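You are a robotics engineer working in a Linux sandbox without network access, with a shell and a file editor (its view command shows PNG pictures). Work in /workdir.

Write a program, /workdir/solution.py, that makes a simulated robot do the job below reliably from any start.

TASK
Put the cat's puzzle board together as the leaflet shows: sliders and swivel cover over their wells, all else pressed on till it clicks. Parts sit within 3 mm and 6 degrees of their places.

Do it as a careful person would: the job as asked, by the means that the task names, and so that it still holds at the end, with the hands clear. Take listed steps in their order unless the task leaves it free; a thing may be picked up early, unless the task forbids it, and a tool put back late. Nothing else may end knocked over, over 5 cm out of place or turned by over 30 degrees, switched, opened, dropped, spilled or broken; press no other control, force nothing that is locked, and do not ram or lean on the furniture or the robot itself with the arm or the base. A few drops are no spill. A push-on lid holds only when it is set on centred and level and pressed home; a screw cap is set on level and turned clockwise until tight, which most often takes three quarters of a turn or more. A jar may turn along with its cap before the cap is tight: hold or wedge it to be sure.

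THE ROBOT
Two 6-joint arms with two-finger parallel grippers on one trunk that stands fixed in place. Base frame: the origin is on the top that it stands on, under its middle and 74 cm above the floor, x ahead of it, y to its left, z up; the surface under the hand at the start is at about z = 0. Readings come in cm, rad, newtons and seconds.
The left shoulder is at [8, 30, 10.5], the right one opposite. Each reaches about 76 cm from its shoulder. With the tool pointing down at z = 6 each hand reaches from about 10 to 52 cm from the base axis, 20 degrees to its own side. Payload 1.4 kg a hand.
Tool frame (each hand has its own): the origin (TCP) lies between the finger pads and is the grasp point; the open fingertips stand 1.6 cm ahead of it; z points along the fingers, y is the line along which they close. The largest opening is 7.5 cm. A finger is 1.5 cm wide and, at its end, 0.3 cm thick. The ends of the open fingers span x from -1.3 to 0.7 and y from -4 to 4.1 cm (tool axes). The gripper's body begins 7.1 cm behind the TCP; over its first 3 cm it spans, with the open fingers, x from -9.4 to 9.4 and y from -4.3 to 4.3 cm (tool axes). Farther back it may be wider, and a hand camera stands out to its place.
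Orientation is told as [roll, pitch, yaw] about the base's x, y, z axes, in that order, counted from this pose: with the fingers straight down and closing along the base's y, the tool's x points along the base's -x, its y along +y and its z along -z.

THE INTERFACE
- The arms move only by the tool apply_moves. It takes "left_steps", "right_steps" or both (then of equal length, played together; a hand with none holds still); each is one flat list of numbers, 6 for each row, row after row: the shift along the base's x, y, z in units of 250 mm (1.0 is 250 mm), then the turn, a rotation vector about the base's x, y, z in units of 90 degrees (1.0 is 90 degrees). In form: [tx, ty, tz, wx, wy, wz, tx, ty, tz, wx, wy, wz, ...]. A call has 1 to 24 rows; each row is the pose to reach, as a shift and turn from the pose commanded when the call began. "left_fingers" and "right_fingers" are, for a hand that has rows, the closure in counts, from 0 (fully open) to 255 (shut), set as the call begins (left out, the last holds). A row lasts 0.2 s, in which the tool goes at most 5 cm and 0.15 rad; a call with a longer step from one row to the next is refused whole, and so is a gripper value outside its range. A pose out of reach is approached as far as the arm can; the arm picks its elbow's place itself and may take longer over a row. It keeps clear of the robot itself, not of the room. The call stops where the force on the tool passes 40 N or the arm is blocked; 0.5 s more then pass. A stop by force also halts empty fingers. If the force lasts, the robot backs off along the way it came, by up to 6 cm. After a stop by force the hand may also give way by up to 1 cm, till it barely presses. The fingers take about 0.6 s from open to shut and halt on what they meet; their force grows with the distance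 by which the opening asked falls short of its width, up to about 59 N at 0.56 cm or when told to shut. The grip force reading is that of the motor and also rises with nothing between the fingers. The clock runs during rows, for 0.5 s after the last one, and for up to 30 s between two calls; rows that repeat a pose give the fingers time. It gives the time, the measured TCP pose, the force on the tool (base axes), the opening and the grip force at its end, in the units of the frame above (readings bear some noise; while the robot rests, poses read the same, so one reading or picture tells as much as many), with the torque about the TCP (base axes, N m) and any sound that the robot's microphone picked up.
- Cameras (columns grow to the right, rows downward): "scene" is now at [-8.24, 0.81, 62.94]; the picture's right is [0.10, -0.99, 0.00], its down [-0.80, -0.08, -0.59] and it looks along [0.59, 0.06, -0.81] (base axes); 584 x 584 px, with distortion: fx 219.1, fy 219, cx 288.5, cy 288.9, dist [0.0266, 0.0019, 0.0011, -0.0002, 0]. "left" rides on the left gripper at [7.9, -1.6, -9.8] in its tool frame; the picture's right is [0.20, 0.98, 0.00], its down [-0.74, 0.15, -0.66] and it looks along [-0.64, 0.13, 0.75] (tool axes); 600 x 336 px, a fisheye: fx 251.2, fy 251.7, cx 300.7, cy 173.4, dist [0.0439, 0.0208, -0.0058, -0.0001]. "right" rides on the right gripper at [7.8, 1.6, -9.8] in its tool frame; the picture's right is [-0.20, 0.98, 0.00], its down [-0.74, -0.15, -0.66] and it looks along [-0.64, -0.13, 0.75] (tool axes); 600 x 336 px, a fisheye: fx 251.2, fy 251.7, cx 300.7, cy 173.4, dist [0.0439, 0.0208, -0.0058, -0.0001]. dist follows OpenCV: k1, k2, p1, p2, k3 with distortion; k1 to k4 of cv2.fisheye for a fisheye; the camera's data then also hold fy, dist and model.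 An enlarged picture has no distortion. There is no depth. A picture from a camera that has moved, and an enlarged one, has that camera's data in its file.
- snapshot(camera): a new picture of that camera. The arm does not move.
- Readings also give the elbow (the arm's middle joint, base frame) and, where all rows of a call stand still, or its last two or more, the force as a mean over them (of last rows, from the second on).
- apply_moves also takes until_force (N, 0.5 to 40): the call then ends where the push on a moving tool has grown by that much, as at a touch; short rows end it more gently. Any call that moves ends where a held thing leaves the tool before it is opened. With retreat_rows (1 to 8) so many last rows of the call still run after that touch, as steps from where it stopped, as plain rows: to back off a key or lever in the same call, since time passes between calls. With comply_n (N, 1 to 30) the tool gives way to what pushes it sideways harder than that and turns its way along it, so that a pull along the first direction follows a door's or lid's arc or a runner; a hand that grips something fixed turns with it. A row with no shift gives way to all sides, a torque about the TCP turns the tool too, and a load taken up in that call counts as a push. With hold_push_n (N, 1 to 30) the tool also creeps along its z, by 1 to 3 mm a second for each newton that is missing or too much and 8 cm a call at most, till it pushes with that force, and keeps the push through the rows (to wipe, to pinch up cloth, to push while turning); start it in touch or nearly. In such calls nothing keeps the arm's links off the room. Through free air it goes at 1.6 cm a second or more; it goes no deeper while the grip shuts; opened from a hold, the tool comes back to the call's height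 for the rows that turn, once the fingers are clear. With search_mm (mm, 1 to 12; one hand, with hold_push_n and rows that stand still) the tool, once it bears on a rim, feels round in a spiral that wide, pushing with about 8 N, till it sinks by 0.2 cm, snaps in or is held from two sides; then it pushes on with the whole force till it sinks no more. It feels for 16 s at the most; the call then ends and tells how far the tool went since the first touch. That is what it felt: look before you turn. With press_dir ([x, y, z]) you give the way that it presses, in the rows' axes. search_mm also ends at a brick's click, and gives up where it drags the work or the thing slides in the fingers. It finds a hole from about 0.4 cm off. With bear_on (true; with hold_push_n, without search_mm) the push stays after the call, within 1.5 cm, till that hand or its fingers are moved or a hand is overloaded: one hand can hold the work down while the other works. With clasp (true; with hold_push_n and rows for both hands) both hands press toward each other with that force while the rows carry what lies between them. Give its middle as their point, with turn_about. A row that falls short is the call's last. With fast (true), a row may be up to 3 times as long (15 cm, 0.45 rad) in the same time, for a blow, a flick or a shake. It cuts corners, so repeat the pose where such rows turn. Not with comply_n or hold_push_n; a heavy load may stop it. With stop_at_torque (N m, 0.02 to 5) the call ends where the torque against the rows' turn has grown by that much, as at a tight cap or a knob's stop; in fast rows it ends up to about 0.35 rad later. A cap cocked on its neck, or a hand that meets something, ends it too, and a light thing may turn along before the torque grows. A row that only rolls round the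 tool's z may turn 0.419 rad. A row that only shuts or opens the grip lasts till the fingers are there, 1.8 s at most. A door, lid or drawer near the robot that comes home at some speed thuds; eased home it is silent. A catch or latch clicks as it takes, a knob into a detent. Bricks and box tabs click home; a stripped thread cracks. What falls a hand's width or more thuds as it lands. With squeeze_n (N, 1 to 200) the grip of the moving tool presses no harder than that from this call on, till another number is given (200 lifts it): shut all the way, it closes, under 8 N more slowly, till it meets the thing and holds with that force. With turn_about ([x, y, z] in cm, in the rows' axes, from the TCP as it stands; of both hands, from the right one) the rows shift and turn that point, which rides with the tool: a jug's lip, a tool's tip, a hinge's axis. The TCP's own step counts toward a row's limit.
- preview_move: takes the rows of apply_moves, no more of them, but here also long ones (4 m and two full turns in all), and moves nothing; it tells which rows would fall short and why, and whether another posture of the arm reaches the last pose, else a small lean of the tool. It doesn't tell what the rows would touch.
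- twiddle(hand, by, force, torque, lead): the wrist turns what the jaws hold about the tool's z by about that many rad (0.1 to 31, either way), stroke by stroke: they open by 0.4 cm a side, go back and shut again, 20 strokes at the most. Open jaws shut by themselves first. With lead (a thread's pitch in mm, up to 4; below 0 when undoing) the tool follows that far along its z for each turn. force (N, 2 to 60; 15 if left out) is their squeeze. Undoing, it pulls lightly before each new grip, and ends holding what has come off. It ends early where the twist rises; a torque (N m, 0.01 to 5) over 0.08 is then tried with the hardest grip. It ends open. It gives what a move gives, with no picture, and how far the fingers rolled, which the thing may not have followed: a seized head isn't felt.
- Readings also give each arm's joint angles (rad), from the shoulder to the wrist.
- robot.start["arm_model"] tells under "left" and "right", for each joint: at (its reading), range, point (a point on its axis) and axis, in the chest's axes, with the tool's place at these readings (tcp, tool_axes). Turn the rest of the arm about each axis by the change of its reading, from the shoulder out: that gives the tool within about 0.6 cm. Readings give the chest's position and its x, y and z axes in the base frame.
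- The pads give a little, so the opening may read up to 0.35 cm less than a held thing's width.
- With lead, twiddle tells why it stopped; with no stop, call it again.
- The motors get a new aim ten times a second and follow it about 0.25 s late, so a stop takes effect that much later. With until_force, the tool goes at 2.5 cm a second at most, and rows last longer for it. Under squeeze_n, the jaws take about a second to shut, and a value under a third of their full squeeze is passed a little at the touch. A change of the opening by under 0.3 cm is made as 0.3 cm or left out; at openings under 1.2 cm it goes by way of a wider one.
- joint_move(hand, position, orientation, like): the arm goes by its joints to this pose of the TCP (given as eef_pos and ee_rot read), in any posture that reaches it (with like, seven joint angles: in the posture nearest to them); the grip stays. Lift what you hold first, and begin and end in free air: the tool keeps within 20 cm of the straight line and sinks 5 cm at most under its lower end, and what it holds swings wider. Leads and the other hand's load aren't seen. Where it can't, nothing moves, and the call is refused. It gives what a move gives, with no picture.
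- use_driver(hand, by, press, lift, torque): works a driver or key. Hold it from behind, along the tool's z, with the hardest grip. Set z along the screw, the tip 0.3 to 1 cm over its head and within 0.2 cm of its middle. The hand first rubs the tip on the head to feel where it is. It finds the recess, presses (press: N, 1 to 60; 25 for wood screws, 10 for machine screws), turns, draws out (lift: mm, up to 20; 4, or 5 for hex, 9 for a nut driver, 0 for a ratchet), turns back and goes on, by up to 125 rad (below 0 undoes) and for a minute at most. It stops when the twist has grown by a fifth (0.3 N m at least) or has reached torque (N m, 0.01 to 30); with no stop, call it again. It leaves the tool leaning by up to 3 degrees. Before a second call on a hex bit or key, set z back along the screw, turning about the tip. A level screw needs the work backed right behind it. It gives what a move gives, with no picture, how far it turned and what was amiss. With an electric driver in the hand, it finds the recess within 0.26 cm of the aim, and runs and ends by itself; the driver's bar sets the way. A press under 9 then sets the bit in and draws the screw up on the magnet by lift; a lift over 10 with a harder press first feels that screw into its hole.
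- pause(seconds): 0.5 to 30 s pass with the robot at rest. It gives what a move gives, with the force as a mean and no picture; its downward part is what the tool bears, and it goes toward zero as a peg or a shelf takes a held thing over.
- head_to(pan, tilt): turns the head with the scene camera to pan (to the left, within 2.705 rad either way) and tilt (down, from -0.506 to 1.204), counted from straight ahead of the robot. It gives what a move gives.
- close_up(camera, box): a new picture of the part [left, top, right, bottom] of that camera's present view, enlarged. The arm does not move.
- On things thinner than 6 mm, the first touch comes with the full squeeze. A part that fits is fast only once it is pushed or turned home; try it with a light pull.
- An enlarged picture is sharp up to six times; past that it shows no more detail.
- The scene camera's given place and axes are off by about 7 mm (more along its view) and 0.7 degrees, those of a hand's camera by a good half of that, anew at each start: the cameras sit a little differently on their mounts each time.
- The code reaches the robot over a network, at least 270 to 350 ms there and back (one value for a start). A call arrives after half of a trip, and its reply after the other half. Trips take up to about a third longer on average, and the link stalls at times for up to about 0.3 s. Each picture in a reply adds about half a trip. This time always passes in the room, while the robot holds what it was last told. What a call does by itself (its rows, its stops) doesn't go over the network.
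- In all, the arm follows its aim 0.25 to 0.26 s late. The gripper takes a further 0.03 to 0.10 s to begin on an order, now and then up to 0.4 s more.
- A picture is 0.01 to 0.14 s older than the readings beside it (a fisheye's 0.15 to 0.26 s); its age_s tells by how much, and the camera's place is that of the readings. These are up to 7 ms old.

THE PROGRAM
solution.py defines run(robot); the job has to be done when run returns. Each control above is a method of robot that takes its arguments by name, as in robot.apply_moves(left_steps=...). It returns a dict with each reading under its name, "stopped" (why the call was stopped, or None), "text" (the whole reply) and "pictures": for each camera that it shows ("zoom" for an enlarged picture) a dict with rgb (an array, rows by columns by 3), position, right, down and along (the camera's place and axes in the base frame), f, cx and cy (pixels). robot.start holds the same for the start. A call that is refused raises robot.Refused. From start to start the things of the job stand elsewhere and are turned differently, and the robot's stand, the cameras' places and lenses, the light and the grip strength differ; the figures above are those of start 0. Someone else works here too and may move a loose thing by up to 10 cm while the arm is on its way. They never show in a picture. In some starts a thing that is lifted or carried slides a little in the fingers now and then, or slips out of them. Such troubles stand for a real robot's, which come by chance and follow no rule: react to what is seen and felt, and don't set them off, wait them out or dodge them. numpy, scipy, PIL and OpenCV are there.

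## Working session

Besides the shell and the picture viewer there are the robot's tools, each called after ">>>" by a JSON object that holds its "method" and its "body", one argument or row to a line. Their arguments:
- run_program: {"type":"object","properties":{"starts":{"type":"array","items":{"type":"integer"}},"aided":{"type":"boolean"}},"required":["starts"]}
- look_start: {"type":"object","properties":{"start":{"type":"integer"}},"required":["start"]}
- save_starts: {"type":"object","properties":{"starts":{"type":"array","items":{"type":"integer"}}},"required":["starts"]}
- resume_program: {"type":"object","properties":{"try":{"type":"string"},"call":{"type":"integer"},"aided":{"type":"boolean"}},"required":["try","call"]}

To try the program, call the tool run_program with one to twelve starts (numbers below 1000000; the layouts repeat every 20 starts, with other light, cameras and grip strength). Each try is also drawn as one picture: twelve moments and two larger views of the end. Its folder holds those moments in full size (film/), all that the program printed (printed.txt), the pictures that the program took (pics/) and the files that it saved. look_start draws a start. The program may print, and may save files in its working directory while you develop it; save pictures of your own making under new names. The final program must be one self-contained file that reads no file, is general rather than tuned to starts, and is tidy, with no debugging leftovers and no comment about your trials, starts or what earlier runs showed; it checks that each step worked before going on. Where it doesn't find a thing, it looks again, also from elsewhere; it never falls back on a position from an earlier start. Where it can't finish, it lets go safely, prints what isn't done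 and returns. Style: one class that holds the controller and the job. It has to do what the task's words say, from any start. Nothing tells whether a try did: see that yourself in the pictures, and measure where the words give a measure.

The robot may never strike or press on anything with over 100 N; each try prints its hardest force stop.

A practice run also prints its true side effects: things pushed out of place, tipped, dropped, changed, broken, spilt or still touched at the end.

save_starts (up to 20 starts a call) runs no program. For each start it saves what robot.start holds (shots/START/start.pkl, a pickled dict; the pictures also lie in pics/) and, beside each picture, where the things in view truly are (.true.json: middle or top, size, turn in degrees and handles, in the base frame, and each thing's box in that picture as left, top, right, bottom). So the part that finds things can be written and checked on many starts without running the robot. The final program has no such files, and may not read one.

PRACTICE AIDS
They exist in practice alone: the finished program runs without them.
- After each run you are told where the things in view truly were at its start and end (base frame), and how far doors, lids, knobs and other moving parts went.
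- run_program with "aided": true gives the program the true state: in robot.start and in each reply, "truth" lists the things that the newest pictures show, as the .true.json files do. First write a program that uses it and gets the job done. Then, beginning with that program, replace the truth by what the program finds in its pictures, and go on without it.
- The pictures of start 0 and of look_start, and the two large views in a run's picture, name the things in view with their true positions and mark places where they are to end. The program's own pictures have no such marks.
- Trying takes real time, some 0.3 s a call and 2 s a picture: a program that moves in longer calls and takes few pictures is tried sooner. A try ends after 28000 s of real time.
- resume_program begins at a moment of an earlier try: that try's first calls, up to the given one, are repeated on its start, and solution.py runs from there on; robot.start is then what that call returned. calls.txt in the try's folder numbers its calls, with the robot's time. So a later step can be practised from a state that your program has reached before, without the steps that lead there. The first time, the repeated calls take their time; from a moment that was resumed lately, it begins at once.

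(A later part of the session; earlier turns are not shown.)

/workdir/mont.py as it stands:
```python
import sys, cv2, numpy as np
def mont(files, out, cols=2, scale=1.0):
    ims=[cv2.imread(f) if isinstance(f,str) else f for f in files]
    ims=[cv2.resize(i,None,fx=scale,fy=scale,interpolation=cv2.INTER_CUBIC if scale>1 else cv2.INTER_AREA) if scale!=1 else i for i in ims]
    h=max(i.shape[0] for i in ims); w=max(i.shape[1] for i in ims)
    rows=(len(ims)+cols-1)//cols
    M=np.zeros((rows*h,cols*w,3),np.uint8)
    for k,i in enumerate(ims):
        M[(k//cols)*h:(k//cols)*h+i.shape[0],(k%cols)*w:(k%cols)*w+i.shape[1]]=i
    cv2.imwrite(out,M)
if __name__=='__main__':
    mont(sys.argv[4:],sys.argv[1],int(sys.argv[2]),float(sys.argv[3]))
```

```bash
cd /workdir; cat src/a_geom.py src/b_shapes.py
```

```text
"""Puts the cat's puzzle board together, in the order of its leaflet.

Every part, the base and the fingers have a small solid model, which is fitted to the edges in
the pictures. The base doubles as a calibration target for the arms and the cameras.
Lengths are in cm, poses are 4 x 4 matrices, and a twist is [shift, rotation vector].
"""
from types import SimpleNamespace as Record

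import cv2
import numpy as np
from scipy.optimize import least_squares
from scipy.spatial import ConvexHull
from scipy.spatial.transform import Rotation

# ---------------------------------------------------------------- poses

X, Y, Z = np.eye(3)
DOWN = np.diag([-1.0, 1.0, -1.0])
DEG = np.pi / 180


def unit(v):
    return v / (np.linalg.norm(v, axis=-1, keepdims=True) + 1e-12)


def turn(vector):
    return Rotation.from_rotvec(vector).as_matrix()


def turn_of(R):
    return Rotation.from_matrix(R).as_rotvec()


def pose(R=np.eye(3), p=(0, 0, 0)):
    R, p = np.asarray(R, float), np.asarray(p, float)
    T = np.zeros(np.broadcast_shapes(R.shape[:-2], p.shape[:-1]) + (4, 4))
    T[..., :3, :3], T[..., :3, 3], T[..., 3, 3] = R, p, 1
    return T


def shift(p):
    return pose(p=p)


def inv(T):
    return np.linalg.inv(T)


def apply(T, points):
    return np.asarray(points, float) @ np.swapaxes(T[..., :3, :3], -1, -2) + T[..., None, :3, 3]


def moved(T, twist):
    """T shifted and turned about its own origin, along the outer frame's axes."""
    twist = np.asarray(twist, float)
    return pose(turn(twist[..., 3:]) @ T[..., :3, :3], T[..., :3, 3] + twist[..., :3])


def twist_to(A, B):
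    return np.concatenate([B[..., :3, 3] - A[..., :3, 3],
                           turn_of(B[..., :3, :3] @ np.swapaxes(A[..., :3, :3], -1, -2))], -1)


def angle(a, b):
    return np.arccos(np.clip(unit(a) @ unit(b), -1, 1))


def swing(a, b):
    """The least rotation that takes direction a to direction b."""
    return turn(unit(np.cross(a, b)) * angle(a, b))


def spread(shifts, degrees):
    return np.diag(np.r_[np.ones(3) * shifts, np.ones(3) * np.asarray(degrees) * DEG] ** 2)


def recast(R, cov):
    """A twist's covariance along other axes."""
    both = np.kron(np.eye(2), R)
    return both @ cov @ both.T


# ---------------------------------------------------------------- solid models

# Kinds of edge. Firm: the outline, a printed ring, a dark hole. Faint: a step in the shading that
# is darker inside, lighter inside, or either.
RIM, RING, HOLE, DARK, LIGHT, CREASE = range(6)


def circle(radius, z=0.0, at=(0, 0), n=32):
    a = np.arange(n) * 2 * np.pi / n
    return np.c_[at[0] + radius * np.cos(a), at[1] + radius * np.sin(a), np.full(n, z)]


def lathe(profile, at=(0, 0), n=32):
    return np.vstack([circle(r, z, at, n) for r, z in profile])


def oblong(x0, x1, y0, y1, z):
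    return np.array([[x0, y0, z], [x1, y0, z], [x1, y1, z], [x0, y1, z]], float)


def box(x0, x1, y0, y1, z0, z1):
    return np.vstack([oblong(x0, x1, y0, y1, z0), oblong(x0, x1, y0, y1, z1)])


def solid(pieces, loops=(), colour=None, seam=None, floor=-np.inf):
    """A union of convex pieces (point clouds), with closed lines (points, kind) drawn on it.

    seam is the kind of edge that one piece makes before another; edges under floor lie in shadow.
    """
    clouds = list(pieces) + [points for points, _ in loops]
    ends = np.cumsum([len(c) for c in clouds])
    spans = [np.arange(e - len(c), e) for e, c in zip(ends, clouds)]
    points = np.vstack(clouds)
    middle = (points.min(0) + points.max(0)) / 2
    return Record(points=points, middle=middle, colour=colour, seam=seam, floor=floor, pieces=spans[:len(pieces)],
                  radius=np.linalg.norm(points - middle, axis=1).max(),
                  planes=[np.unique(ConvexHull(p).equations.round(4), axis=0) for p in pieces],
                  loops=[(span, kind) for span, (_, kind) in zip(spans[len(pieces):], loops)])


def blocked(shape, eye, points, grow=0.0):
    """Which of the sight lines from the eye to the points pass through the solid."""
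    rays = points - eye
    hit = np.zeros(len(points), bool)
    for span, planes in zip(shape.pieces, shape.planes):
        cloud = shape.points[span]
        centre = cloud.mean(0)
        reach = np.linalg.norm(cloud - centre, axis=1).max() + 2 * abs(grow)
        near = np.flatnonzero(~hit & (np.linalg.norm(np.cross(unit(rays), centre - eye), axis=1) < reach))
        rate = rays[near] @ planes[:, :3].T
        cross = (grow - planes[:, :3] @ eye - planes[:, 3]) / np.where(rate == 0, 1e-12, rate)
        enter = np.where(rate < 0, cross, 0).max(1, initial=0)
        hit[near] = enter < np.where(rate >= 0, cross, 1).min(1, initial=1)
    return hit


def distance(shape, points, limit=3.0):
    """How far the points are outside the solid, up to a limit (a little less than that off its corners)."""
    flat = points.reshape(-1, 3)
    far = np.full(len(flat), float(limit))

    def within(cloud, which):
        return which[((flat[which] > cloud.min(0) - limit) & (flat[which] < cloud.max(0) + limit)).all(1)]

    close = within(shape.points, np.arange(len(flat)))
    for span, planes in zip(shape.pieces, shape.planes):
        near = within(shape.points[span], close)
        far[near] = np.minimum(far[near], (flat[near] @ planes[:, :3].T + planes[:, 3]).max(1))
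    return far.reshape(points.shape[:-1])


def skin(shape, step):
    """The solid's corners and further points on its surface, about a step apart."""
    cloud = []
    for span in shape.pieces:
        for a, b, c in shape.points[span][ConvexHull(shape.points[span]).simplices]:
            n = int(np.linalg.norm([b - a, c - a, c - b], axis=1).max() / step) + 1
            i, j = np.triu_indices(n + 1)
            cloud.append(a + np.outer(j / n, b - a) + np.outer(i / n, c - b))
    corners = np.vstack([shape.points[span] for span in shape.pieces])
    cloud = np.vstack([corners] + cloud)
    cells = np.r_[np.round(corners / step * 2.5) + 0.5, np.round(cloud[len(corners):] / step)]
    return cloud[np.unique(cells, axis=0, return_index=True)[1]]


def contour(shape, eye, step):
    """Points on the edges that are seen from the eye, about a step apart."""
    V, segments = shape.points, []
    for span, planes in zip(shape.pieces, shape.planes):
        normal = planes[np.argmax(planes[:, :3] @ eye + planes[:, 3]), :3]
        side = unit(np.cross(normal, [0.53, 0.71, 0.46]))
        local = (V[span] - eye) @ np.c_[side, np.cross(normal, side), -normal]
        hull = span[cv2.convexHull(np.float32(local[:, :2] / local[:, 2:]), returnPoints=False).ravel()]
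        segments.append((hull, RIM, V[span].mean(0)))
    segments = [(span, kind, V[span].mean(0)) for span, kind in shape.loops] + segments
    i = np.concatenate([s for s, _, _ in segments])
    j = np.concatenate([np.roll(s, -1) for s, _, _ in segments])
    kind = np.concatenate([np.full(len(s), k) for s, k, _ in segments])
    inner = np.vstack([np.tile(c, (len(s), 1)) for s, _, c in segments])
    once = np.sort(np.unique(((V[i] + V[j]) * 50).round(), axis=0, return_index=True)[1])
    i, j, kind, inner = i[once], j[once], kind[once], inner[once]
    length = np.linalg.norm(np.cross(V[j] - V[i], unit(V[i] - eye)), axis=1) + 1e-9
    run = np.cumsum(length)
    marks = np.arange(step / 2, run[-1], step)
    k = np.searchsorted(run, marks)
    i, j, kind, back = i[k], j[k], kind[k], ((run[k] - marks) / length[k])[:, None]
    P = V[i] * back + V[j] * (1 - back)
    out = unit(np.cross(P - eye, V[j] - V[i]))
    out *= np.where(np.sum(out * (P - inner[k]), 1) < 0, -1, 1)[:, None]
    backed = [blocked(shape, eye, eye + 3 * (P + side * out - eye)) for side in (0.04, -0.04)]
    out[backed[0] & ~backed[1]] *= -1
    seen = ~blocked(shape, eye, P - 0.05 * unit(P - eye), -0.015) & (P[:, 2] > shape.floor)
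    seams = (kind == RIM) & backed[0] & backed[1]
    kind[backed[0] != backed[1]] = RIM
    if shape.seam is None:
        seen &= ~seams
    else:
        kind[seams] = shape.seam
    return Record(P=P[seen], out=out[seen], along=unit(V[j] - V[i])[seen], kind=kind[seen],
                  source=(i[seen], j[seen], back[seen]))




# ---------------------------------------------------------------- the things

BOARD_TOP, BASE_TOP, TRACK, BAY = 0.8, 1.8, -6.8, -0.85
WELLS, PIN, FRAME = ((-12.8, TRACK), (-6.8, TRACK), (9.2, -7.2)), (13.8, -7.2), (11.7, 5.2)
POT_STUDS = [(u, 7.2) for u in (-12.5, -5.5, 1.5)]
PEG_STUDS = [(u, 0.4) for u in (-9.0, -2.0, 5.0)]


def base_shape():
    """The base, about the middle of its top face: x runs to the robot's right, y away from it."""
    corner = np.sign(circle(1, n=24) + np.roll(circle(1, n=24), -1, 0)) * [14.5, 9, 0]
    slab = np.vstack([np.vstack([corner + circle(2.5 - d, z, n=24), corner + np.roll(circle(2.5 - d, z, n=24), -1, 0)])
                      for d, z in ((0.17, 0), (0.05, -0.05), (0, -0.17), (0, -BASE_TOP))])
    track = [box(-15.97, 1.87, 2.27, 2.64, 0, 0.55), box(-15.97, -3.19, 1.76, 2.64, 0.55, 0.8)]
    track += [b * [1, -1, 1] for b in track] + [box(x, x + 0.37, -2.64, 2.64, 0, 0.55) for x in (-15.97, 1.5)]
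    frame = [box(2.88, 3.16, -4.11, 4.11, 0, 0.55), box(-3.16, 3.16, 3.83, 4.11, 0, 0.55)]
    frame += [b * [-1, -1, 1] for b in frame]
    walls = [b + [0, TRACK, 0] for b in track] + [b + [*FRAME, 0] for b in frame]
    studs = [lathe([(r, 0), (r, h - 0.12), (r - 0.12, h)], at, 20)
             for r, h, places in ((0.79, 1.05, POT_STUDS), (0.48, 1.16, PEG_STUDS), (0.38, 2.2, [PIN])) for at in places]
    loops = [(b[4:], LIGHT) for b in walls] + [(circle(2.47, 0, at, 48), RING) for at in POT_STUDS]
    return solid([slab] + walls + studs, loops + [(circle(1.58, 0, at), HOLE) for at in WELLS], "white", DARK, -0.4)


def knob(z, at=(0, 0)):
    return lathe([(0.8, z), (0.8, 2.74), (0.54, 3.0)], at)


def slider_shape():
    plate = box(-2.2, 2.2, -2.2, 2.2, 0, 0.31)
    return solid([plate, knob(0.31)], [(plate[4:], LIGHT), (circle(0.8, 2.74), LIGHT)], "green", DARK)


def cover_shape():
    top, at = np.vstack([circle(2.28, 0.45, (-4.6, 0), 48), circle(1.05, 0.45)]), (-4.6, 0)
    return solid([np.vstack([top, top * [1, 1, 0]]), knob(0.45, at), lathe([(1.05, 0.45), (1.05, 1.16)])],
                 [(circle(0.43, 1.16), HOLE), (circle(1.05, 1.16), LIGHT), (circle(0.8, 2.74, at), LIGHT)],
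                 "yellow", DARK)


def block_shape():
    block = box(-2.2, 2.2, -2.2, 2.2, 0, 2.2)
    return solid([block], [(block[4:], CREASE)], "red")


def tunnel_shape():
    arch = [np.vstack([[r, 0], circle(r)[:17, :2] + [0, 2.6], [-r, 0]]) for r in (2.8, 2.45)]
    staves = [np.vstack([arch[0][a:b + 1], arch[1][[a, b]]]) for a, b in zip((0, 1, 5, 9, 13, 17), (1, 5, 9, 13, 17, 18))]
    return solid([np.vstack([np.insert(s, 1, y, 1) for y in (-3.75, 3.75)]) for s in staves], [], "blue")


def pot_shape(colour, height):
    return solid([lathe([(2.05, 0), (2.13, 0.08), (2.33, height)], n=48)],
                 [(circle(2.33, height, n=48), LIGHT), (circle(2.08, height, n=48), HOLE), (circle(0.85), HOLE)], colour)


def peg_shape():
    return solid([lathe([(1.02, 0), (0.73, 4.5), (0.53, 4.95), (0.13, 5.2)])], [(circle(0.54), HOLE)], "purple")


def cap_shape():
    return solid([lathe([(1.04, 0), (1.04, 1.67), (0.8, 2.0)])], [], "black")


def finger_shape(opening, whole=True):
    """Both fingers in the tool's frame, whole or as far back as their outline is simple."""
    cuts = [oblong(-0.55, 0.65, 0, 0.27, 1.6), oblong(-2.6, 0.62, 0.04, 0.7, -0.85),
            oblong(-6.1, 0.69, 0.32, 2.09, -4.5), oblong(-7.5, 0.7, 0.35, 2.9, -7.1)][:3 + whole]
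    return solid([(np.vstack(pair) + [0, opening / 2, 0]) * [1, side, 1]
                  for side in (-1, 1) for pair in zip(cuts, cuts[1:])], [], "dark")


BASE = base_shape()
BOARD = solid([box(-12, 12, -10, 10, -BOARD_TOP, 0)], [], "wood")
LEAFLET = solid([np.vstack([oblong(0, 19.3, -21, 21, 0), oblong(9.6, 9.7, -21, 21, 26.5)])], [], "white")
PALM = solid([box(-9.4, 0.7, -4.3, 4.3, -10.1, -7.1), lathe([(3.6, -10.1), (3.6, -20)], (-4.35, 0), 12)])


def kind_of(name, shape, order, grip, rests, **more):
    """A kind of part. order: in how many ways it fits, turned about its z (0: in any).

    grip: the point to take it by, the width there, and how far the fingertips reach past it.
    rests: what may point down, other than its underside, when it lies on a level top.
    """
    return Record(name=name, shape=shape, order=order, point=np.array(grip[0], float), width=grip[1], depth=grip[2],
                  rests=[swing(np.array(down, float), -Z) for down in [-Z, *rests]], skin=skin(shape, 0.7), **more)


UP = (0.001, 0, 1)
SLIDER = kind_of("slider", slider_shape(), 4, ((0, 0, 1.9), 1.6, 1.0), [(0.87, 0, 0.5)])
BLOCK = kind_of("stop block", block_shape(), 4, ((0, 0, 1.7), 4.4, 0.7), [X])
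COVER = kind_of("swivel cover", cover_shape(), 1, ((-4.6, 0, 2.0), 1.6, 1.0), [(0.3, 0.75, 0.6), (0.3, -0.75, 0.6)])
CAP = kind_of("pin cap", cap_shape(), 0, ((0, 0, 1.2), 2.08, 0.75), [X, UP])
TUNNEL = kind_of("tunnel", tunnel_shape(), 2, ((0, 0, 2.3), 5.6, 1.1), [X, Y, UP])
POTS = [kind_of(f"{colour} pot", pot_shape(colour, height), 0, ((0, 0, height - 1.2), 4.55, 1.1), [(1, 0, -0.035), UP])
        for colour, height in (("teal", 6.0), ("yellow", 4.7), ("orange", 3.4))]
PEG = kind_of("peg", peg_shape(), 0, ((0, 0, 2.9), 1.7, 1.0), [(1, 0, 0.065)])
```

```bash
cd /workdir; cat src/c_vis.py src/d_arm.py
```

```text
# ---------------------------------------------------------------- pictures

# Typical white-balanced colours of the parts, from shaded to lit, and of what lies around them.
PALETTE = {
    "green": [(58, 94, 33), (98, 119, 63), (136, 186, 113), (149, 198, 123)],
    "teal": [(11, 40, 35), (48, 64, 49), (65, 136, 129), (104, 160, 151)],
    "blue": [(35, 37, 48), (82, 89, 118), (72, 107, 158), (112, 168, 245)],
    "purple": [(25, 10, 23), (73, 47, 63), (129, 92, 144), (156, 123, 160)],
    "red": [(135, 55, 39), (192, 87, 74), (171, 104, 78)],
    "orange": [(97, 31, 3), (136, 59, 17), (159, 86, 30), (227, 145, 68)],
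    "yellow": [(87, 63, 17), (110, 74, 6), (161, 133, 35), (170, 148, 64), (279, 257, 145)],
    "black": [(39, 28, 16), (50, 43, 35), (77, 72, 72)],
    "other": [(33, 24, 11), (33, 24, 29), (72, 52, 31), (144, 111, 87), (180, 144, 120), (182, 144, 120),
              (196, 157, 132), (215, 175, 154), (226, 184, 160), (230, 183, 160), (248, 210, 189), (255, 210, 189),
              (301, 262, 241), (322, 290, 272)],
}
COLOURS = [colour for colour in PALETTE if colour != "other"]


def tint(rgb):
    r, g, b = np.moveaxis(np.log(np.asarray(rgb, np.float32) + 8), -1, 0)
    return np.stack([9 * (r - g), 6 * (b - g), r + g + b], -1)


def colour_table():
    """For each colour, the chance that a pixel shows it, by the square roots of its values."""
    levels = np.arange(64) ** 2 / 15.5
    tints = tint(np.stack(np.meshgrid(levels, levels, levels, indexing="ij"), -1))
    near = np.array([np.logaddexp.reduce([-np.sum((tints - t) ** 2, -1) for t in tint(shades)])
                     for shades in PALETTE.values()])
    return dict(zip(PALETTE, np.exp(near - np.logaddexp.reduce(near))))


CHANCE = colour_table()


def likeness(rgb, colour):
    """How strongly white-balanced pixels show a colour; about 1 on a thing of that colour."""
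    r, g, b = np.moveaxis(np.asarray(rgb, np.float32) + 4, -1, 0)
    if colour == "white":
        return 1 - 2.5 * np.abs(np.log(r / b))
    if colour == "wood":
        return 1 + 12 * np.log(g / r ** 0.6 / b ** 0.4) + 1.5 * np.log(g / 180)
    if colour == "dark":
        return 0.8 * np.log(220 / (r + 2 * np.maximum(r - b, 0) + np.abs(g - r)))
    cell = np.int32(np.sqrt(np.clip(rgb, 0, 255) * 15.5) + 0.5)
    return CHANCE[colour][cell[..., 0], cell[..., 1], cell[..., 2]]


def project(view, C):
    """Pixels of points given in the camera's frame."""
    if view.model == "fisheye":
        r = np.hypot(C[..., 0], C[..., 1]) + 1e-9
        t = np.arctan2(r, C[..., 2])
        xy = C[..., :2] * (t * np.polyval([*view.dist[::-1], 1], np.minimum(t, 1.6) ** 2) / r)[..., None]
    else:
        xy = C[..., :2] / np.maximum(C[..., 2:], 0.1)
        if view.model:
            k1, k2, p1, p2, k3 = view.dist
            x, y = xy[..., 0], xy[..., 1]
            r = x * x + y * y
            gain = 1 + r * (k1 + r * (k2 + r * k3))
            xy = np.stack([x * gain + 2 * p1 * x * y + p2 * (r + 2 * x * x),
                           y * gain + 2 * p2 * x * y + p1 * (r + 2 * y * y)], -1)
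    return xy * view.f + view.centre


def pixels(view, points):
    return project(view, apply(inv(view.T), points))


def sample(image, uv):
    flat = np.float32(uv).reshape(-1, 2)
    grid = np.resize(flat, (-(-len(flat) // 1024) or 1, 1024, 2))
    values = cv2.remap(image, grid, None, cv2.INTER_LINEAR, borderMode=cv2.BORDER_REPLICATE)
    return values.reshape(-1, *image.shape[2:])[:len(flat)].reshape(uv.shape[:-1] + image.shape[2:])


def in_sight(view, points, others, border=4):
    """Which points lie in the picture, with none of the others (solid, pose, margin) before them."""
    C = apply(inv(view.T), points)
    uv = project(view, C)
    ok = (uv > border).all(1) & (uv < np.array(view.image.shape[1::-1]) - 1 - border).all(1)
    ok &= C[:, 2] > 0.45 * np.linalg.norm(C, axis=1)
    for shape, T, margin in others:
        back = inv(T)
        ok[ok] = ~blocked(shape, (back @ view.T)[:3, 3], apply(back, points[ok]), margin)
    return ok


def trace(view, shape, T, others, count):
    """The edges of a solid as the view shows them: pixels, normals and rates of change with the pose."""
    eye = (inv(T) @ view.T)[:3, 3]
    edge = contour(shape, eye, min(12 * shape.radius / count, 0.45))
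    W = apply(T, edge.P)
    ok = in_sight(view, W, others)
    W, R = W[ok], T[:3, :3]
    uv = pixels(view, W)
    rate = np.stack([pixels(view, W + 0.01 * axis) - uv for axis in np.eye(3)], -1) / 0.01
    along = unit(np.einsum("nij,nj->ni", rate, edge.along[ok] @ R.T))
    out = np.einsum("nij,nj->ni", rate, edge.out[ok] @ R.T)
    normal = along[:, ::-1] * [1, -1]
    scale = np.sum(normal * out, 1)
    return Record(P=edge.P[ok], kind=edge.kind[ok], uv=uv, along=along, scale=np.abs(scale),
                  normal=normal * np.sign(scale)[:, None], share=ok.mean() if len(ok) else 0.0,
                  rate=np.concatenate([rate, np.cross((W - T[:3, 3])[:, None], rate)], -1),
                  source=[s[ok] for s in edge.source])


def find_edges(view, edge, colour, reach):
    """For each traced point, the offset along its normal (pixels) and the strength of the edge there."""
    steps = np.arange(-int(2 * reach.max()) - 8, int(2 * reach.max()) + 9) / 2
    line = edge.uv[:, None] + steps[:, None] * edge.normal[:, None]
    rgb = sum(sample(view.image, line + k * edge.along[:, None]) for k in (-1, 0, 1)) / 3

    def beside(a, n):
        return np.roll(a, -n, 1), np.roll(a, n, 1)

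    level = rgb.mean(2) + 12
    outer, inner = beside(rgb, 1)
    slope = np.linalg.norm(outer - inner, axis=2)
    strength = np.tanh(4 * slope / level)
    outer, inner = beside(likeness(rgb, colour), 4)
    rim = np.tanh(3 * (inner - outer)) * np.clip(3 * inner, 0, 1) * np.tanh(12 * slope / level)
    outer, inner = beside(level, 3)
    dark = strength * np.tanh(8 * (outer / inner - 1))
    ink = np.minimum(rgb[..., 0], rgb[..., 2])
    half = int(np.clip(0.2 * np.median(edge.scale), 3, 7))
    outer, inner = beside(ink, half)
    valley = outer + inner - 2 * ink
    ring = np.tanh(8 * (np.minimum(outer, inner) - ink) / level)
    kind = edge.kind[:, None]
    peak = np.where(kind == RING, valley, slope)
    score = np.choose(kind, [rim, ring, dark, dark, -dark, strength])
    after, before = beside(peak, 1)
    score = score * ((peak >= after) & (peak >= before) & (np.abs(steps) <= reach[:, None]))
    best = np.arange(len(score)), np.argmax(score * np.exp(-0.7 * (steps / reach[:, None]) ** 2), 1)
    bend = np.minimum(before[best] - 2 * peak[best] + after[best], -1e-6)
    return steps[best[1]] + np.clip((before[best] - after[best]) / bend / 4, -0.3, 0.3), score[best]


def rough_fit(view, shape, T, cov, others, rounds=5):
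    """A random search, narrowed round by round, for the pose whose outline has the right colours."""
    rng = np.random.default_rng(0)
    like = np.clip(likeness(view.image, shape.colour), -0.5, 1)
    grey = np.log(view.image.mean(2) + 10)
    ink = np.log(view.image.max(2) + 10) - np.log(view.image.min(2) + 10)
    ink = np.clip(8 * (ink - cv2.blur(ink, (13, 13))), 0, 1) * (grey > 4.2)
    start, wide = T, np.linalg.inv(cov)
    for _ in range(rounds):
        edge = trace(view, shape, T, others, 90)
        use = edge.kind <= HOLE
        if use.sum() < 8:
            break
        kind, normal = edge.kind[use], edge.normal[use]
        tries = rng.multivariate_normal(np.zeros(6), cov, 700)
        slide = np.einsum("nij,kj->kni", edge.rate[use], tries)
        gap = np.clip(0.5 * slide.std(0).mean(), 1.5, np.clip(0.5 * np.median(edge.scale), 2, 30))
        uv = edge.uv[use] + slide
        score = np.zeros(uv.shape[:2])
        for which, image, gain in ((RIM, like, 2), (HOLE, -grey, 4)):
            soft, k = cv2.GaussianBlur(image, (0, 0), gap / 2), kind == which
            score[:, k] = np.tanh(gain * (sample(soft, uv[:, k] - gap * normal[k])
                                          - sample(soft, uv[:, k] + gap * normal[k])))
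        score[:, kind == RING] = 4 * sample(cv2.GaussianBlur(ink, (0, 0), gap / 2), uv[:, kind == RING])
        off = tries + twist_to(start, T)
        total = score.mean(1) - 0.004 * np.einsum("ki,ij,kj->k", off, wide, off)
        best = tries[np.argsort(-total)[:35]]
        T, cov = moved(T, best.mean(0)), 1.3 * np.cov(best.T) + 0.03 * cov
    return T


def fit(view, shape, prior, cov, others=(), start=None, reach=0.4, count=200):
    """Fits a solid's pose to the view's edges, given a prior pose and its covariance.

    The result holds the pose T, its covariance, the information that the picture alone gave,
    the part of the visible outline that matches (match) and the part that is in sight (share).
    """
    T = prior if start is None else start
    held = np.linalg.inv(cov)
    result = Record(T=T, cov=cov, info=np.zeros((6, 6)), match=0.0, share=0.0)
    for stage, narrow in enumerate((1, 0.7, 0.45, 0.3, 0.2, 0.12, 0.12)):
        edge = trace(view, shape, T, others, count)
        firm = edge.kind <= HOLE
        if firm.sum() < 8:
            return result
        window = np.clip(reach * narrow * edge.scale, 2.0, 45)
        window[~firm] = np.minimum(window, np.maximum(1.5, 0.1 * edge.scale))[~firm]
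        offset, strength = find_edges(view, edge, shape.colour, window)
        weight = strength * (strength > 0.15) * np.where(firm, 1, 0.5 * (stage > 1))
        noise = np.hypot(0.3, 0.012 * edge.scale)
        weight *= min(1, 10 * shape.radius / firm.sum()) / noise ** 2
        J = np.einsum("ni,nij->nj", edge.normal, edge.rate)
        off, step = twist_to(prior, T), np.zeros(6)
        for _ in range(6):
            miss = offset - J @ step
            w = weight / (1 + (miss / np.maximum(1.5 * noise, 0.25 * window)) ** 2) ** 2
            info = J.T @ (J * w[:, None])
            step = np.linalg.solve(info + held, J.T @ (w * offset) - held @ off)
        T = moved(T, step)
        good = (np.abs(offset - J @ step) < 3 * noise) * np.clip(strength / 0.3, 0, 1)
        result = Record(T=T, cov=np.linalg.inv(info + held), info=info, share=edge.share,
                        match=good[firm].mean(), creases=good[~firm].sum() / max(len(good), 1))
    return result




# ---------------------------------------------------------------- arms

def about(axis, angles):
    """Rotations by the angles about a coordinate axis."""
    K = np.cross(np.eye(3), axis)
    angles = np.asarray(angles, float)[..., None, None]
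    return np.eye(3) + np.sin(angles) * K + (1 - np.cos(angles)) * (K @ K)


def build_of(start, hand):
    """An arm's measures. Its joints are counted as: turn, three bends, side tilt, roll."""
    model = start["arm_model"][hand]
    used = [k for k, axis in enumerate(model["axis"]) if any(axis)]
    at, limits, axes = (np.array(model[key])[used] for key in ("at", "range", "axis"))
    points = np.array(model["point"])[used] + start["chest position"]
    upper, fore = np.diff(points[1:4], axis=0)
    along = np.linalg.lstsq(np.c_[axes[4], -axes[5]], points[5] - points[4], rcond=None)[0]
    wrist = points[4] + along[0] * axes[4]
    side = -np.sign(axes[0, 2])
    limits = (limits - np.array([0, 0, 0, 0, np.pi / 2, 0])[:, None]) * np.array([-side, 1, 1, 1, side, side])[:, None]
    return Record(foot=points[0] * [1, 1, 0], limits=np.sort(limits, 1), side=side,
                  shoulder=(np.linalg.norm((points[1] - points[0])[:2]), points[1, 2]),
                  upper=np.linalg.norm(upper), fore=np.linalg.norm(fore), drop=np.linalg.norm(wrist - points[3]),
                  crook=angle(upper, fore) - at[2],
                  tool=np.array(model["tool_axes"]) @ (np.add(model["tcp"], start["chest position"]) - wrist))


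def skeleton(build, q):
    """The shoulder, the elbow, the forearm's end and the wrist."""
    bends = np.stack([q[..., 1], q[..., 1] + q[..., 2] + build.crook, q[..., 1:4].sum(-1)], -1)
    links = np.stack([np.sin(bends), 0 * bends, np.cos(bends)], -1) * [[build.upper], [build.fore], [build.drop]]
    flat = np.cumsum(np.insert(links, 0, [build.shoulder[0], 0, build.shoulder[1]], -2), -2)
    return build.foot + flat @ np.swapaxes(about(Z, q[..., 0]), -1, -2)


def forward(build, q):
    R = about(Z, q[..., 0]) @ about(Y, q[..., 1:4].sum(-1) - np.pi) @ about(X, q[..., 4]) @ about(Z, q[..., 5]) @ DOWN
    return pose(R, skeleton(build, q)[..., 3, :] + R @ build.tool)


def inverse(build, T):
    """The joint angles for tool poses; out of reach, the elbow's angle falls under its range."""
    wrist = T[..., :3, 3] - T[..., :3, :3] @ build.tool - build.foot
    yaw = np.arctan2(wrist[..., 1], wrist[..., 0])
    R = about(Z, -yaw) @ T[..., :3, :3] @ DOWN
    pitch = np.arctan2(R[..., 0, 2], R[..., 2, 2])
    r = np.hypot(wrist[..., 0], wrist[..., 1]) + build.drop * np.sin(pitch) - build.shoulder[0]
    z = wrist[..., 2] + build.drop * np.cos(pitch) - build.shoulder[1]
    a, b = build.upper, build.fore
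    bend = np.arccos(np.clip((r * r + z * z - a * a - b * b) / (2 * a * b), -1, 1))
    lean = np.arctan2(r, z) - np.arctan2(b * np.sin(bend), a + b * np.cos(bend))
    elbow = np.where(bend > 0, bend - build.crook, -1)
    return np.stack([yaw, lean, elbow, np.pi + pitch - lean - elbow, np.arcsin(np.clip(-R[..., 1, 2], -1, 1)),
                     np.arctan2(R[..., 1, 0], R[..., 1, 1])], -1)
```

```bash
cd /workdir; cat src/e_find.py; cat lk.py sv.py sv2.py
```

```text
# ---------------------------------------------------------------- searching a picture

CELL, CORNER, CELLS = 0.125, np.array([2.0, -68.0]), (1088, 544)


def grid(xs, ys, z, step):
    x, y = np.meshgrid(np.arange(*xs, step), np.arange(*ys, step), indexing="ij")
    return np.stack([x, y, np.full(x.shape, z)], -1)


def overhead(view, others, z):
    """The view thrown on a level plane (rows run along x), and where that plane is in sight."""
    plane = grid(*np.c_[CORNER, CORNER + np.multiply(CELLS[::-1], CELL)], z, 4 * CELL) + [1.5 * CELL, 1.5 * CELL, 0]
    clear = in_sight(view, plane.reshape(-1, 3), others).reshape(plane.shape[:2])
    rgb = cv2.remap(view.image, cv2.resize(np.float32(pixels(view, plane)), CELLS), None, cv2.INTER_LINEAR)
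    return Record(view=view, z=z, rgb=rgb, clear=cv2.resize(np.float32(clear), CELLS) > 0.9)


def sweep(top, colour, corners, xs, ys, yaws):
    """The level pose, within these bounds, at which the lines through the corners best bound a colour.

    The corners go round the thing anticlockwise. Gives the pose and a score of up to 1.
    """
    half = int(np.abs(corners).max() * 1.3 / CELL)
    first = np.int32((np.array([xs[0], ys[0]]) - CORNER) / CELL) - half
    size = np.int32(np.ptp([xs, ys], axis=1) / CELL) + 2 * half + 1
    like = cv2.GaussianBlur(window(likeness(top.rgb, colour), first, size), (0, 0), 1)
    clear = cv2.erode(window(top.clear, first, size), np.ones((7, 7)))
    best = (None, -np.inf)
    for R in about(Z, yaws):
        score, ends = 0, np.array(corners) @ R[:2, :2].T / CELL
        for a, b in zip(ends, ends[1:]):
            out = np.int32(np.round(2.4 * unit(b - a)[::-1] * [1, -1]))
            step = np.tanh(3 * (np.roll(like, out, (0, 1)) - np.roll(like, -out, (0, 1)))) * clear
            line = cv2.line(np.zeros((2 * half + 1,) * 2, np.float32), *(np.int32(p[::-1] + half) for p in (a, b)), 1)
            score = score + cv2.matchTemplate(step, line, cv2.TM_CCORR)
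        value = score.max() / np.linalg.norm(np.diff(ends, axis=0), axis=1).sum()
        if value > best[1]:
            cell = np.unravel_index(score.argmax(), score.shape)
            best = pose(R, [*(CORNER + (first + half + cell) * CELL), top.z]), value
    return best


def outline(half_x, half_y):
    return oblong(-half_x, half_x, -half_y, half_y, 0)[[0, 1, 2, 3, 0], :2]


def patches(view, others):
    """An overhead view at the parts' height, with a mask for each of their colours."""
    top = overhead(view, others, 1.5)
    top.masks = {colour: np.zeros(top.clear.shape, bool) for colour in COLOURS}
    for colour, mask in top.masks.items():
        mask[top.clear] = likeness(top.rgb[top.clear], colour) > 0.4
    return top


def silhouette(top, shape, T):
    """The solid's shadow on the overhead plane, as a mask and the cell of its first corner."""
    eye = top.view.T[:3, 3]
    rays = apply(T, shape.points) - eye
    cells = ((eye + rays * (top.z - eye[2]) / np.minimum(rays[:, 2:], -1))[:, :2] - CORNER) / CELL
    first = np.floor(cells.min(0)).astype(int) - 5
    mask = np.zeros(np.ceil(cells.max(0)).astype(int) + 6 - first, np.uint8)
    for span in shape.pieces:
        cv2.fillConvexPoly(mask, cv2.convexHull(np.int32(4 * (cells[span] - first)[:, ::-1])), 1, shift=2)
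    return mask, first


def window(image, first, size):
    """A part of an image, with zeros where it passes the border."""
    return cv2.warpAffine(np.float32(image), np.float32([[1, 0, -first[1]], [0, 1, -first[0]]]),
                          (int(size[1]), int(size[0])), flags=cv2.INTER_NEAREST)


def stamp(top, shape, T):
    """Takes the solid's shadow out of further searches."""
    mask, first = silhouette(top, shape, T)
    top.clear &= window(cv2.dilate(mask, np.ones((5, 5))), -first, top.clear.shape) == 0


def blobs(top, colour):
    """The middles and sizes of the unexplained patches of a colour, the largest first."""
    mask = cv2.morphologyEx(np.uint8(top.masks[colour] & top.clear), cv2.MORPH_OPEN, np.ones((5, 5)))
    _, _, stats, middles = cv2.connectedComponentsWithStats(mask)
    area = stats[:, cv2.CC_STAT_AREA] * CELL ** 2
    return [(CORNER + middles[k, ::-1] * CELL, stats[k, 2:4].max() * CELL)
            for k in np.argsort(-area) if k and 1.2 < area[k] < 160]


def guesses(top, kind, place, size):
    """Poses of a part near a place whose shadows match its colour's patch, with scores, the best first."""
    shape = kind.shape
    other = np.any([m for colour, m in top.masks.items() if colour != shape.colour], 0)
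    reach = int((size / 2 + 2.5 * shape.radius + 1) / CELL)
    first = np.int32((place - CORNER) / CELL) - reach
    own = window(top.masks[shape.colour] & top.clear, first, [2 * reach] * 2)
    rest = window(~top.masks[shape.colour] & ~other & top.clear, first, [2 * reach] * 2)
    found = []
    for R in kind.rests:
        level = abs(R[2, 2]) > 0.99
        span = (360 / kind.order if kind.order else 1) if level else 360
        for turned in about(Z, np.arange(0, span, 15) * DEG) @ R:
            T = pose(turned, np.r_[place, top.z] - turned @ shape.middle)
            mask, corner = silhouette(top, shape, T)
            if max(mask.shape) >= 2 * reach:
                continue
            band = np.float32(cv2.dilate(mask, np.ones((7, 7))) - mask)
            score = (cv2.matchTemplate(own - rest, np.float32(mask), cv2.TM_CCORR)
                     - 0.7 * cv2.matchTemplate(own, band, cv2.TM_CCORR)) / mask.sum()
            cell = np.array(np.unravel_index(score.argmax(), score.shape))
            found.append((score.max(), shift(np.r_[(first + cell - corner) * CELL, 0]) @ T))
    return sorted(found, key=lambda f: -f[0])


def apart(kind, A, B):
    """The angle between two poses of a part, leaving out turns that make no difference to it."""
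    if not kind.order:
        return angle(A[:3, 2], B[:3, 2])
    twins = about(Z, np.arange(kind.order) * 2 * np.pi / kind.order)
    return np.linalg.norm(turn_of(A[:3, :3].T @ B[:3, :3] @ twins), axis=-1).min()


def twins(kind, T):
    """The poses in which a part looks and fits as it does at T."""
    count = kind.order or 24
    return T @ pose(about(Z, np.arange(count) * 2 * np.pi / count))


def gap(points, solids, limit=3.0):
    """The points' distances from the table and from the solids (shape, pose), up to a limit."""
    far = np.minimum(points[..., 2], limit)
    for shape, T in solids:
        near = np.linalg.norm(points - apply(T, [shape.middle])[0], axis=-1) < shape.radius + limit
        far[near] = np.minimum(far[near], distance(shape, apply(inv(T), points[near]), limit))
    return far


def settle(kind, T, way, ground):
    """T, slid along a downward direction to where the part first rests on the ground."""
    points = apply(T, kind.skin)
    slides = np.outer(np.arange(3.0, -0.05, -0.08) - points[:, 2].min(), way / way[2])
    sunk = gap(points + slides[:, None], ground, 0.1).min(1) < 0.02
    return shift(slides[sunk.argmax()]) @ T


def recognise(top, kind, place, size, others, ground):
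    """The best fit of a part to the patch of its colour at a place, or None."""
    view, shape, tried, best = top.view, kind.shape, [], None
    ranked = guesses(top, kind, place, size)
    for score, T in ranked:
        if len(tried) == 5 or score < max(0.3, ranked[0][0] - 0.15):
            break
        if any(apart(kind, T, other) < 35 * DEG for other in tried):
            continue
        tried.append(T)
        for reach, cov in ((0.6, spread([0.5, 0.5, 0.3], 12)), (0.3, spread([0.4, 0.4, 0.15], 8))):
            T = settle(kind, T, apply(T, [shape.middle])[0] - view.T[:3, 3], ground)
            found = fit(view, shape, T, cov, others, reach=reach, count=130)
            T = found.T
        tilts = [angle(T[2, :3], R[2]) if kind.order == 1 else abs(angle(T[2, :3], Z) - angle(R[2], Z)) for R in kind.rests]
        found.score = found.match + found.creases + 0.3 * score - 0.15 * min(tilts) + 0.04 * (np.argmin(tilts) == 0)
        found.cover = score
        if best is None or found.score > best.score:
            best = found
    return best
for f in ('a_geom','b_shapes','c_vis','d_arm'):exec(open(f'/workdir/src/{f}.py').read())
import pickle,glob
from mont import mont
def view_of(p,gain=1):
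    u,_,v=np.linalg.svd(np.column_stack([p['right'],p['down'],p['along']]))
    return Record(image=cv2.GaussianBlur(np.float32(p['rgb']*gain),(0,0),.7),T=pose(u@v,p['position']),f=np.array([p['f'],p.get('fy',p['f'])]),centre=np.array([p['cx'],p['cy']]),dist=p.get('dist'),model=p.get('model'))
def data(s):return pickle.load(open(glob.glob(f'runs/00[78]_start{s}/data.pkl')[0],'rb'))
def truth(d):
    T=[]
    for r in [d[0]]+d[2]:
        for t in r['truth']:
            if not any(u['name']==t['name'] and np.linalg.norm(np.subtract(u['centre'],t['centre']))<1 for u in T):T.append(t)
    return T
if __name__=='__main__':
    import collections
    S=collections.defaultdict(list)
    for s in range(20):
        d=data(s);T=truth(d);b=T[0];v=view_of(d[2][1]['pictures']['zoom'])
        g=np.array(b['centre'])+np.c_[np.random.uniform(-9,9,300),np.random.uniform(-13,13,300),np.zeros(300)]
        w=np.median(sample(v.image,pixels(v,g)),0);gain=w.mean()/w;S['white'].append(w)
        for t in T[1:]:
            if 'leaflet' in t['name']:continue
            v=view_of(d[2][2 if t['centre'][1]>b['centre'][1] else 3]['pictures']['zoom'],gain)
            c=t['name'].split()[0]
            if 'board' in t['name']:
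                for nm,off in(('board',0),('table',-20)):
                    g=np.array(t['centre'])+np.c_[np.random.uniform(-9,9,300)*(.4 if off else 1)+off,np.random.uniform(-8,8,300),np.zeros(300)]
                    S[nm].append(np.median(sample(v.image,pixels(v,g)),0))
                continue
            px=sample(v.image,pixels(v,np.array(t['centre'])+np.random.uniform(-1.5,1.5,(500,3))))
            l=likeness(px,c);S[c].append(np.median(px[l>=np.percentile(l,80)],0))
    for k,a in S.items():
        a=np.array(a)+4;r,g,b=a.T;hue=np.arctan2(np.sqrt(3)*(g-b),2*r-g-b)/DEG
        print('%7s'%k,a.mean(0).round(),'hue',np.percentile(hue,[0,10,50,90,100]).round(),'full',np.percentile(np.log(a.max(1)/a.min(1)),[0,10,50,90,100]).round(2),'g/r',np.percentile(g/r,[0,50,100]).round(2),'max',np.percentile(a.max(1),[0,100]).round())
from lk import *
exec(open('/workdir/src/e_find.py').read())
import time,sys
np.set_printoptions(precision=2,suppress=True,linewidth=170)
LEVEL=np.diag([1,1,1e-4,1e-5,1e-5,1])
def overlay(v,items,im=None):
    im=np.ascontiguousarray(np.clip(v.image,0,255).astype(np.uint8)[...,::-1])
    for sh,T in items:
        e=trace(v,sh,T,(),100)
        for p,k in zip(e.uv,e.kind):cv2.circle(im,(int(p[0]*16),int(p[1]*16)),12,[(255,0,255),(0,0,255),(0,255,0),(255,0,0),(0,255,255),(255,255,0)][k],-1,cv2.LINE_AA,4)
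    return im
if __name__=='__main__':
  ims=[]
  for s in range(20):
    d=data(s);TR=truth(d);t0=time.time()
    P=[r['pictures'].get('zoom',r['pictures'].get('scene')) for r in d[2][:4]]
    v=view_of(P[0])
    T,sc=sweep(overhead(v,(),1.8),'white',outline(17,11.8),(18,50),(-24,24),np.arange(-114,-65,3)*DEG)
    w=np.median(sample(v.image,pixels(v,apply(T,grid((-15,15),(-4,4),0,1).reshape(-1,3)))),0);gain=w.mean()/w
    V=[view_of(p,gain) for p in P];cov=spread(1.,[1,1,3])
    r=fit(V[1],BASE,T,cov,(),rough_fit(V[1],BASE,T,cov,()),reach=.6);r=fit(V[1],BASE,T,cov,(),r.T,reach=.2)
    b=TR[0];TB=pose(about(Z,np.arctan2(r.T[1,0],r.T[0,0])),b['centre'][:2]+[1.8]);fix=TB@inv(r.T)
    for v in V:v.T=fix@v.T
    t1=time.time();out=[(BASE,TB)];line='%d base %.2f %.2f %s yaw %.1f'%(s,r.match,r.creases,twist_to(r.T,TB)[:5]*[1,1,1,57,57],np.arctan2(r.T[1,0],r.T[0,0])/DEG-b['yaw'])
    L,sl=sweep(overhead(V[0],[(BASE,TB,.5)],0),'white',[(0,21),(0,-21)],(TB[0,3]+11,68),(TB[1,3]-20,TB[1,3]+20),np.arange(-12,13,1.5)*DEG);line+=' %.2f %.2f'%(sc,sl);out.append((LEAFLET,L))
    for t in TR:
        if 'leaflet' in t['name']:line+=' leaf %s %.0f'%((apply(L,[[9.65,0,0]])[0]-t['centre'])[:2].round(1),np.arctan2(L[1,0],L[0,0])/DEG-t['yaw']-90)
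    for v,sg in((V[2],1),(V[3],-1)):
        o=[(BASE,TB,.8),(LEAFLET,L,.5)];y=sorted(TB[1,3]+sg*np.array([24,45]))
        B,sc=sweep(overhead(v,o,.8),'wood',outline(12,10),(20,50),y,np.arange(-9,10,1)*DEG)
        r=Record(T=B,match=sc);out.append((BOARD,r.T))
        t=[t for t in TR if 'board' in t['name'] and (t['centre'][1]-b['centre'][1])*sg>0][0]
        line+=' | %s %.1f m%.2f'%((r.T[:2,3]-t['centre'][:2]).round(1),np.arctan2(r.T[1,0],r.T[0,0])/DEG-t['yaw']-90,r.match)
    print(line,'%.1f %.1f'%(t1-t0,time.time()-t1))
    pickle.dump((V,out,TR),open(f'v/sv{s}.pkl','wb'))
from sv import *
NAMES={'slider':'green slider','stop block':'red stop block','swivel cover':'yellow swivel cover','pin cap':'black pin cap','tunnel':'blue tunnel','peg':'purple peg',**{c+' pot':c+' treat pot' for c in('teal','yellow','orange')}}
def armsolids(b,q):
    S=skeleton(b,q);out=[(solid([lathe([(4.6,0),(4.6,14)],b.foot[:2],12)]),np.eye(4),.5)]
    for p,r in zip(S,S[1:]):out.append((solid([lathe([(4,-3),(4,np.linalg.norm(r-p)+3)],n=8)]),pose(swing(Z,r-p),p),.5))
    return out
ims=[];tot=[]
for s in (map(int,sys.argv[1:]) if sys.argv[1:] else range(20)):
    V,out,TR=pickle.load(open(f'v/sv{s}.pkl','rb'));st=data(s)[0];t0=time.time()
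    TB=out[0][1];out=[(BASE,TB),(LEAFLET,shift([-.5,0,0])@out[1][1]),(BOARD,out[2][1]),(BOARD,out[3][1])]
    ground=[out[0]]+out[2:];res=[]
    for v,h,kinds in((V[2],'left',POTS+[PEG]*3),(V[3],'right',[TUNNEL,BLOCK,SLIDER,SLIDER,COVER,CAP])):
        b=build_of(st,h);others=[(*out[1],.3)]+armsolids(b,np.array([b.side*1.8,0.05,1.55,1.42,0,0]))
        top=patches(v,others);items=[]
        for kind in kinds:
            c=[recognise(top,kind,p,z,others,ground) for p,z in blobs(top,kind.shape.colour)[:3 if kind.shape.colour in('black','yellow','orange') else 1]];c=sorted([x for x in c if x],key=lambda x:-x.score)
            if not c:print(s,kind.name,'none');continue
            r=c[0];m=apply(r.T,[kind.shape.middle])[0];stamp(top,kind.shape,r.T);others.append((kind.shape,r.T,.15));items.append((kind.shape,r.T))
            t=min([t for t in TR if t['name']==NAMES[kind.name]],key=lambda t:np.linalg.norm(m-t['centre']))
            res.append((kind,r,m,t,c[1].score if c[1:] else 0))
        ims.append(overlay(v,items)[60:440,60:520])
    # remove the yaw that the truth's rounding leaves
    A=np.array([x[2][:2]-TB[:2,3] for x in res]);E=np.array([x[3]['centre'][:2]-x[2][:2] for x in res]);ok=np.linalg.norm(E,axis=1)<1.2
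    dy=(A[ok,0]*E[ok,1]-A[ok,1]*E[ok,0]).sum()/(A[ok]**2).sum()
    for (kind,r,m,t,second),a in zip(res,A):
        e=m-t['centre']+[-dy*a[1],dy*a[0],0];tilt=angle(r.T[:3,2],Z)/DEG;ya=0
        if kind.order:ya=(np.arctan2(r.T[1,0],r.T[0,0])/DEG-t['yaw']+180/kind.order)%(360/kind.order)-180/kind.order
        tot.append(np.r_[e,tilt-t['tilt'],r.match,r.score])
        if np.abs(e).max()>.45 or abs(tilt-t['tilt'])>7 or abs(ya)>5 or r.match<.7 or second>.7:print(s,kind.name,e,'tilt %.0f/%d yaw %.0f m%.2f sh%.2f cov%.2f sc%.2f 2nd %.2f'%(tilt,t['tilt'],ya,r.match,r.share,r.cover,r.score,second))
    if s%5==0:print('time %.1f'%(time.time()-t0))
print(np.median(tot,0),np.median(np.abs(tot),0),np.percentile(np.abs(tot),90,axis=0))
mont(ims[:16],'v/a.png',4,1.)
```

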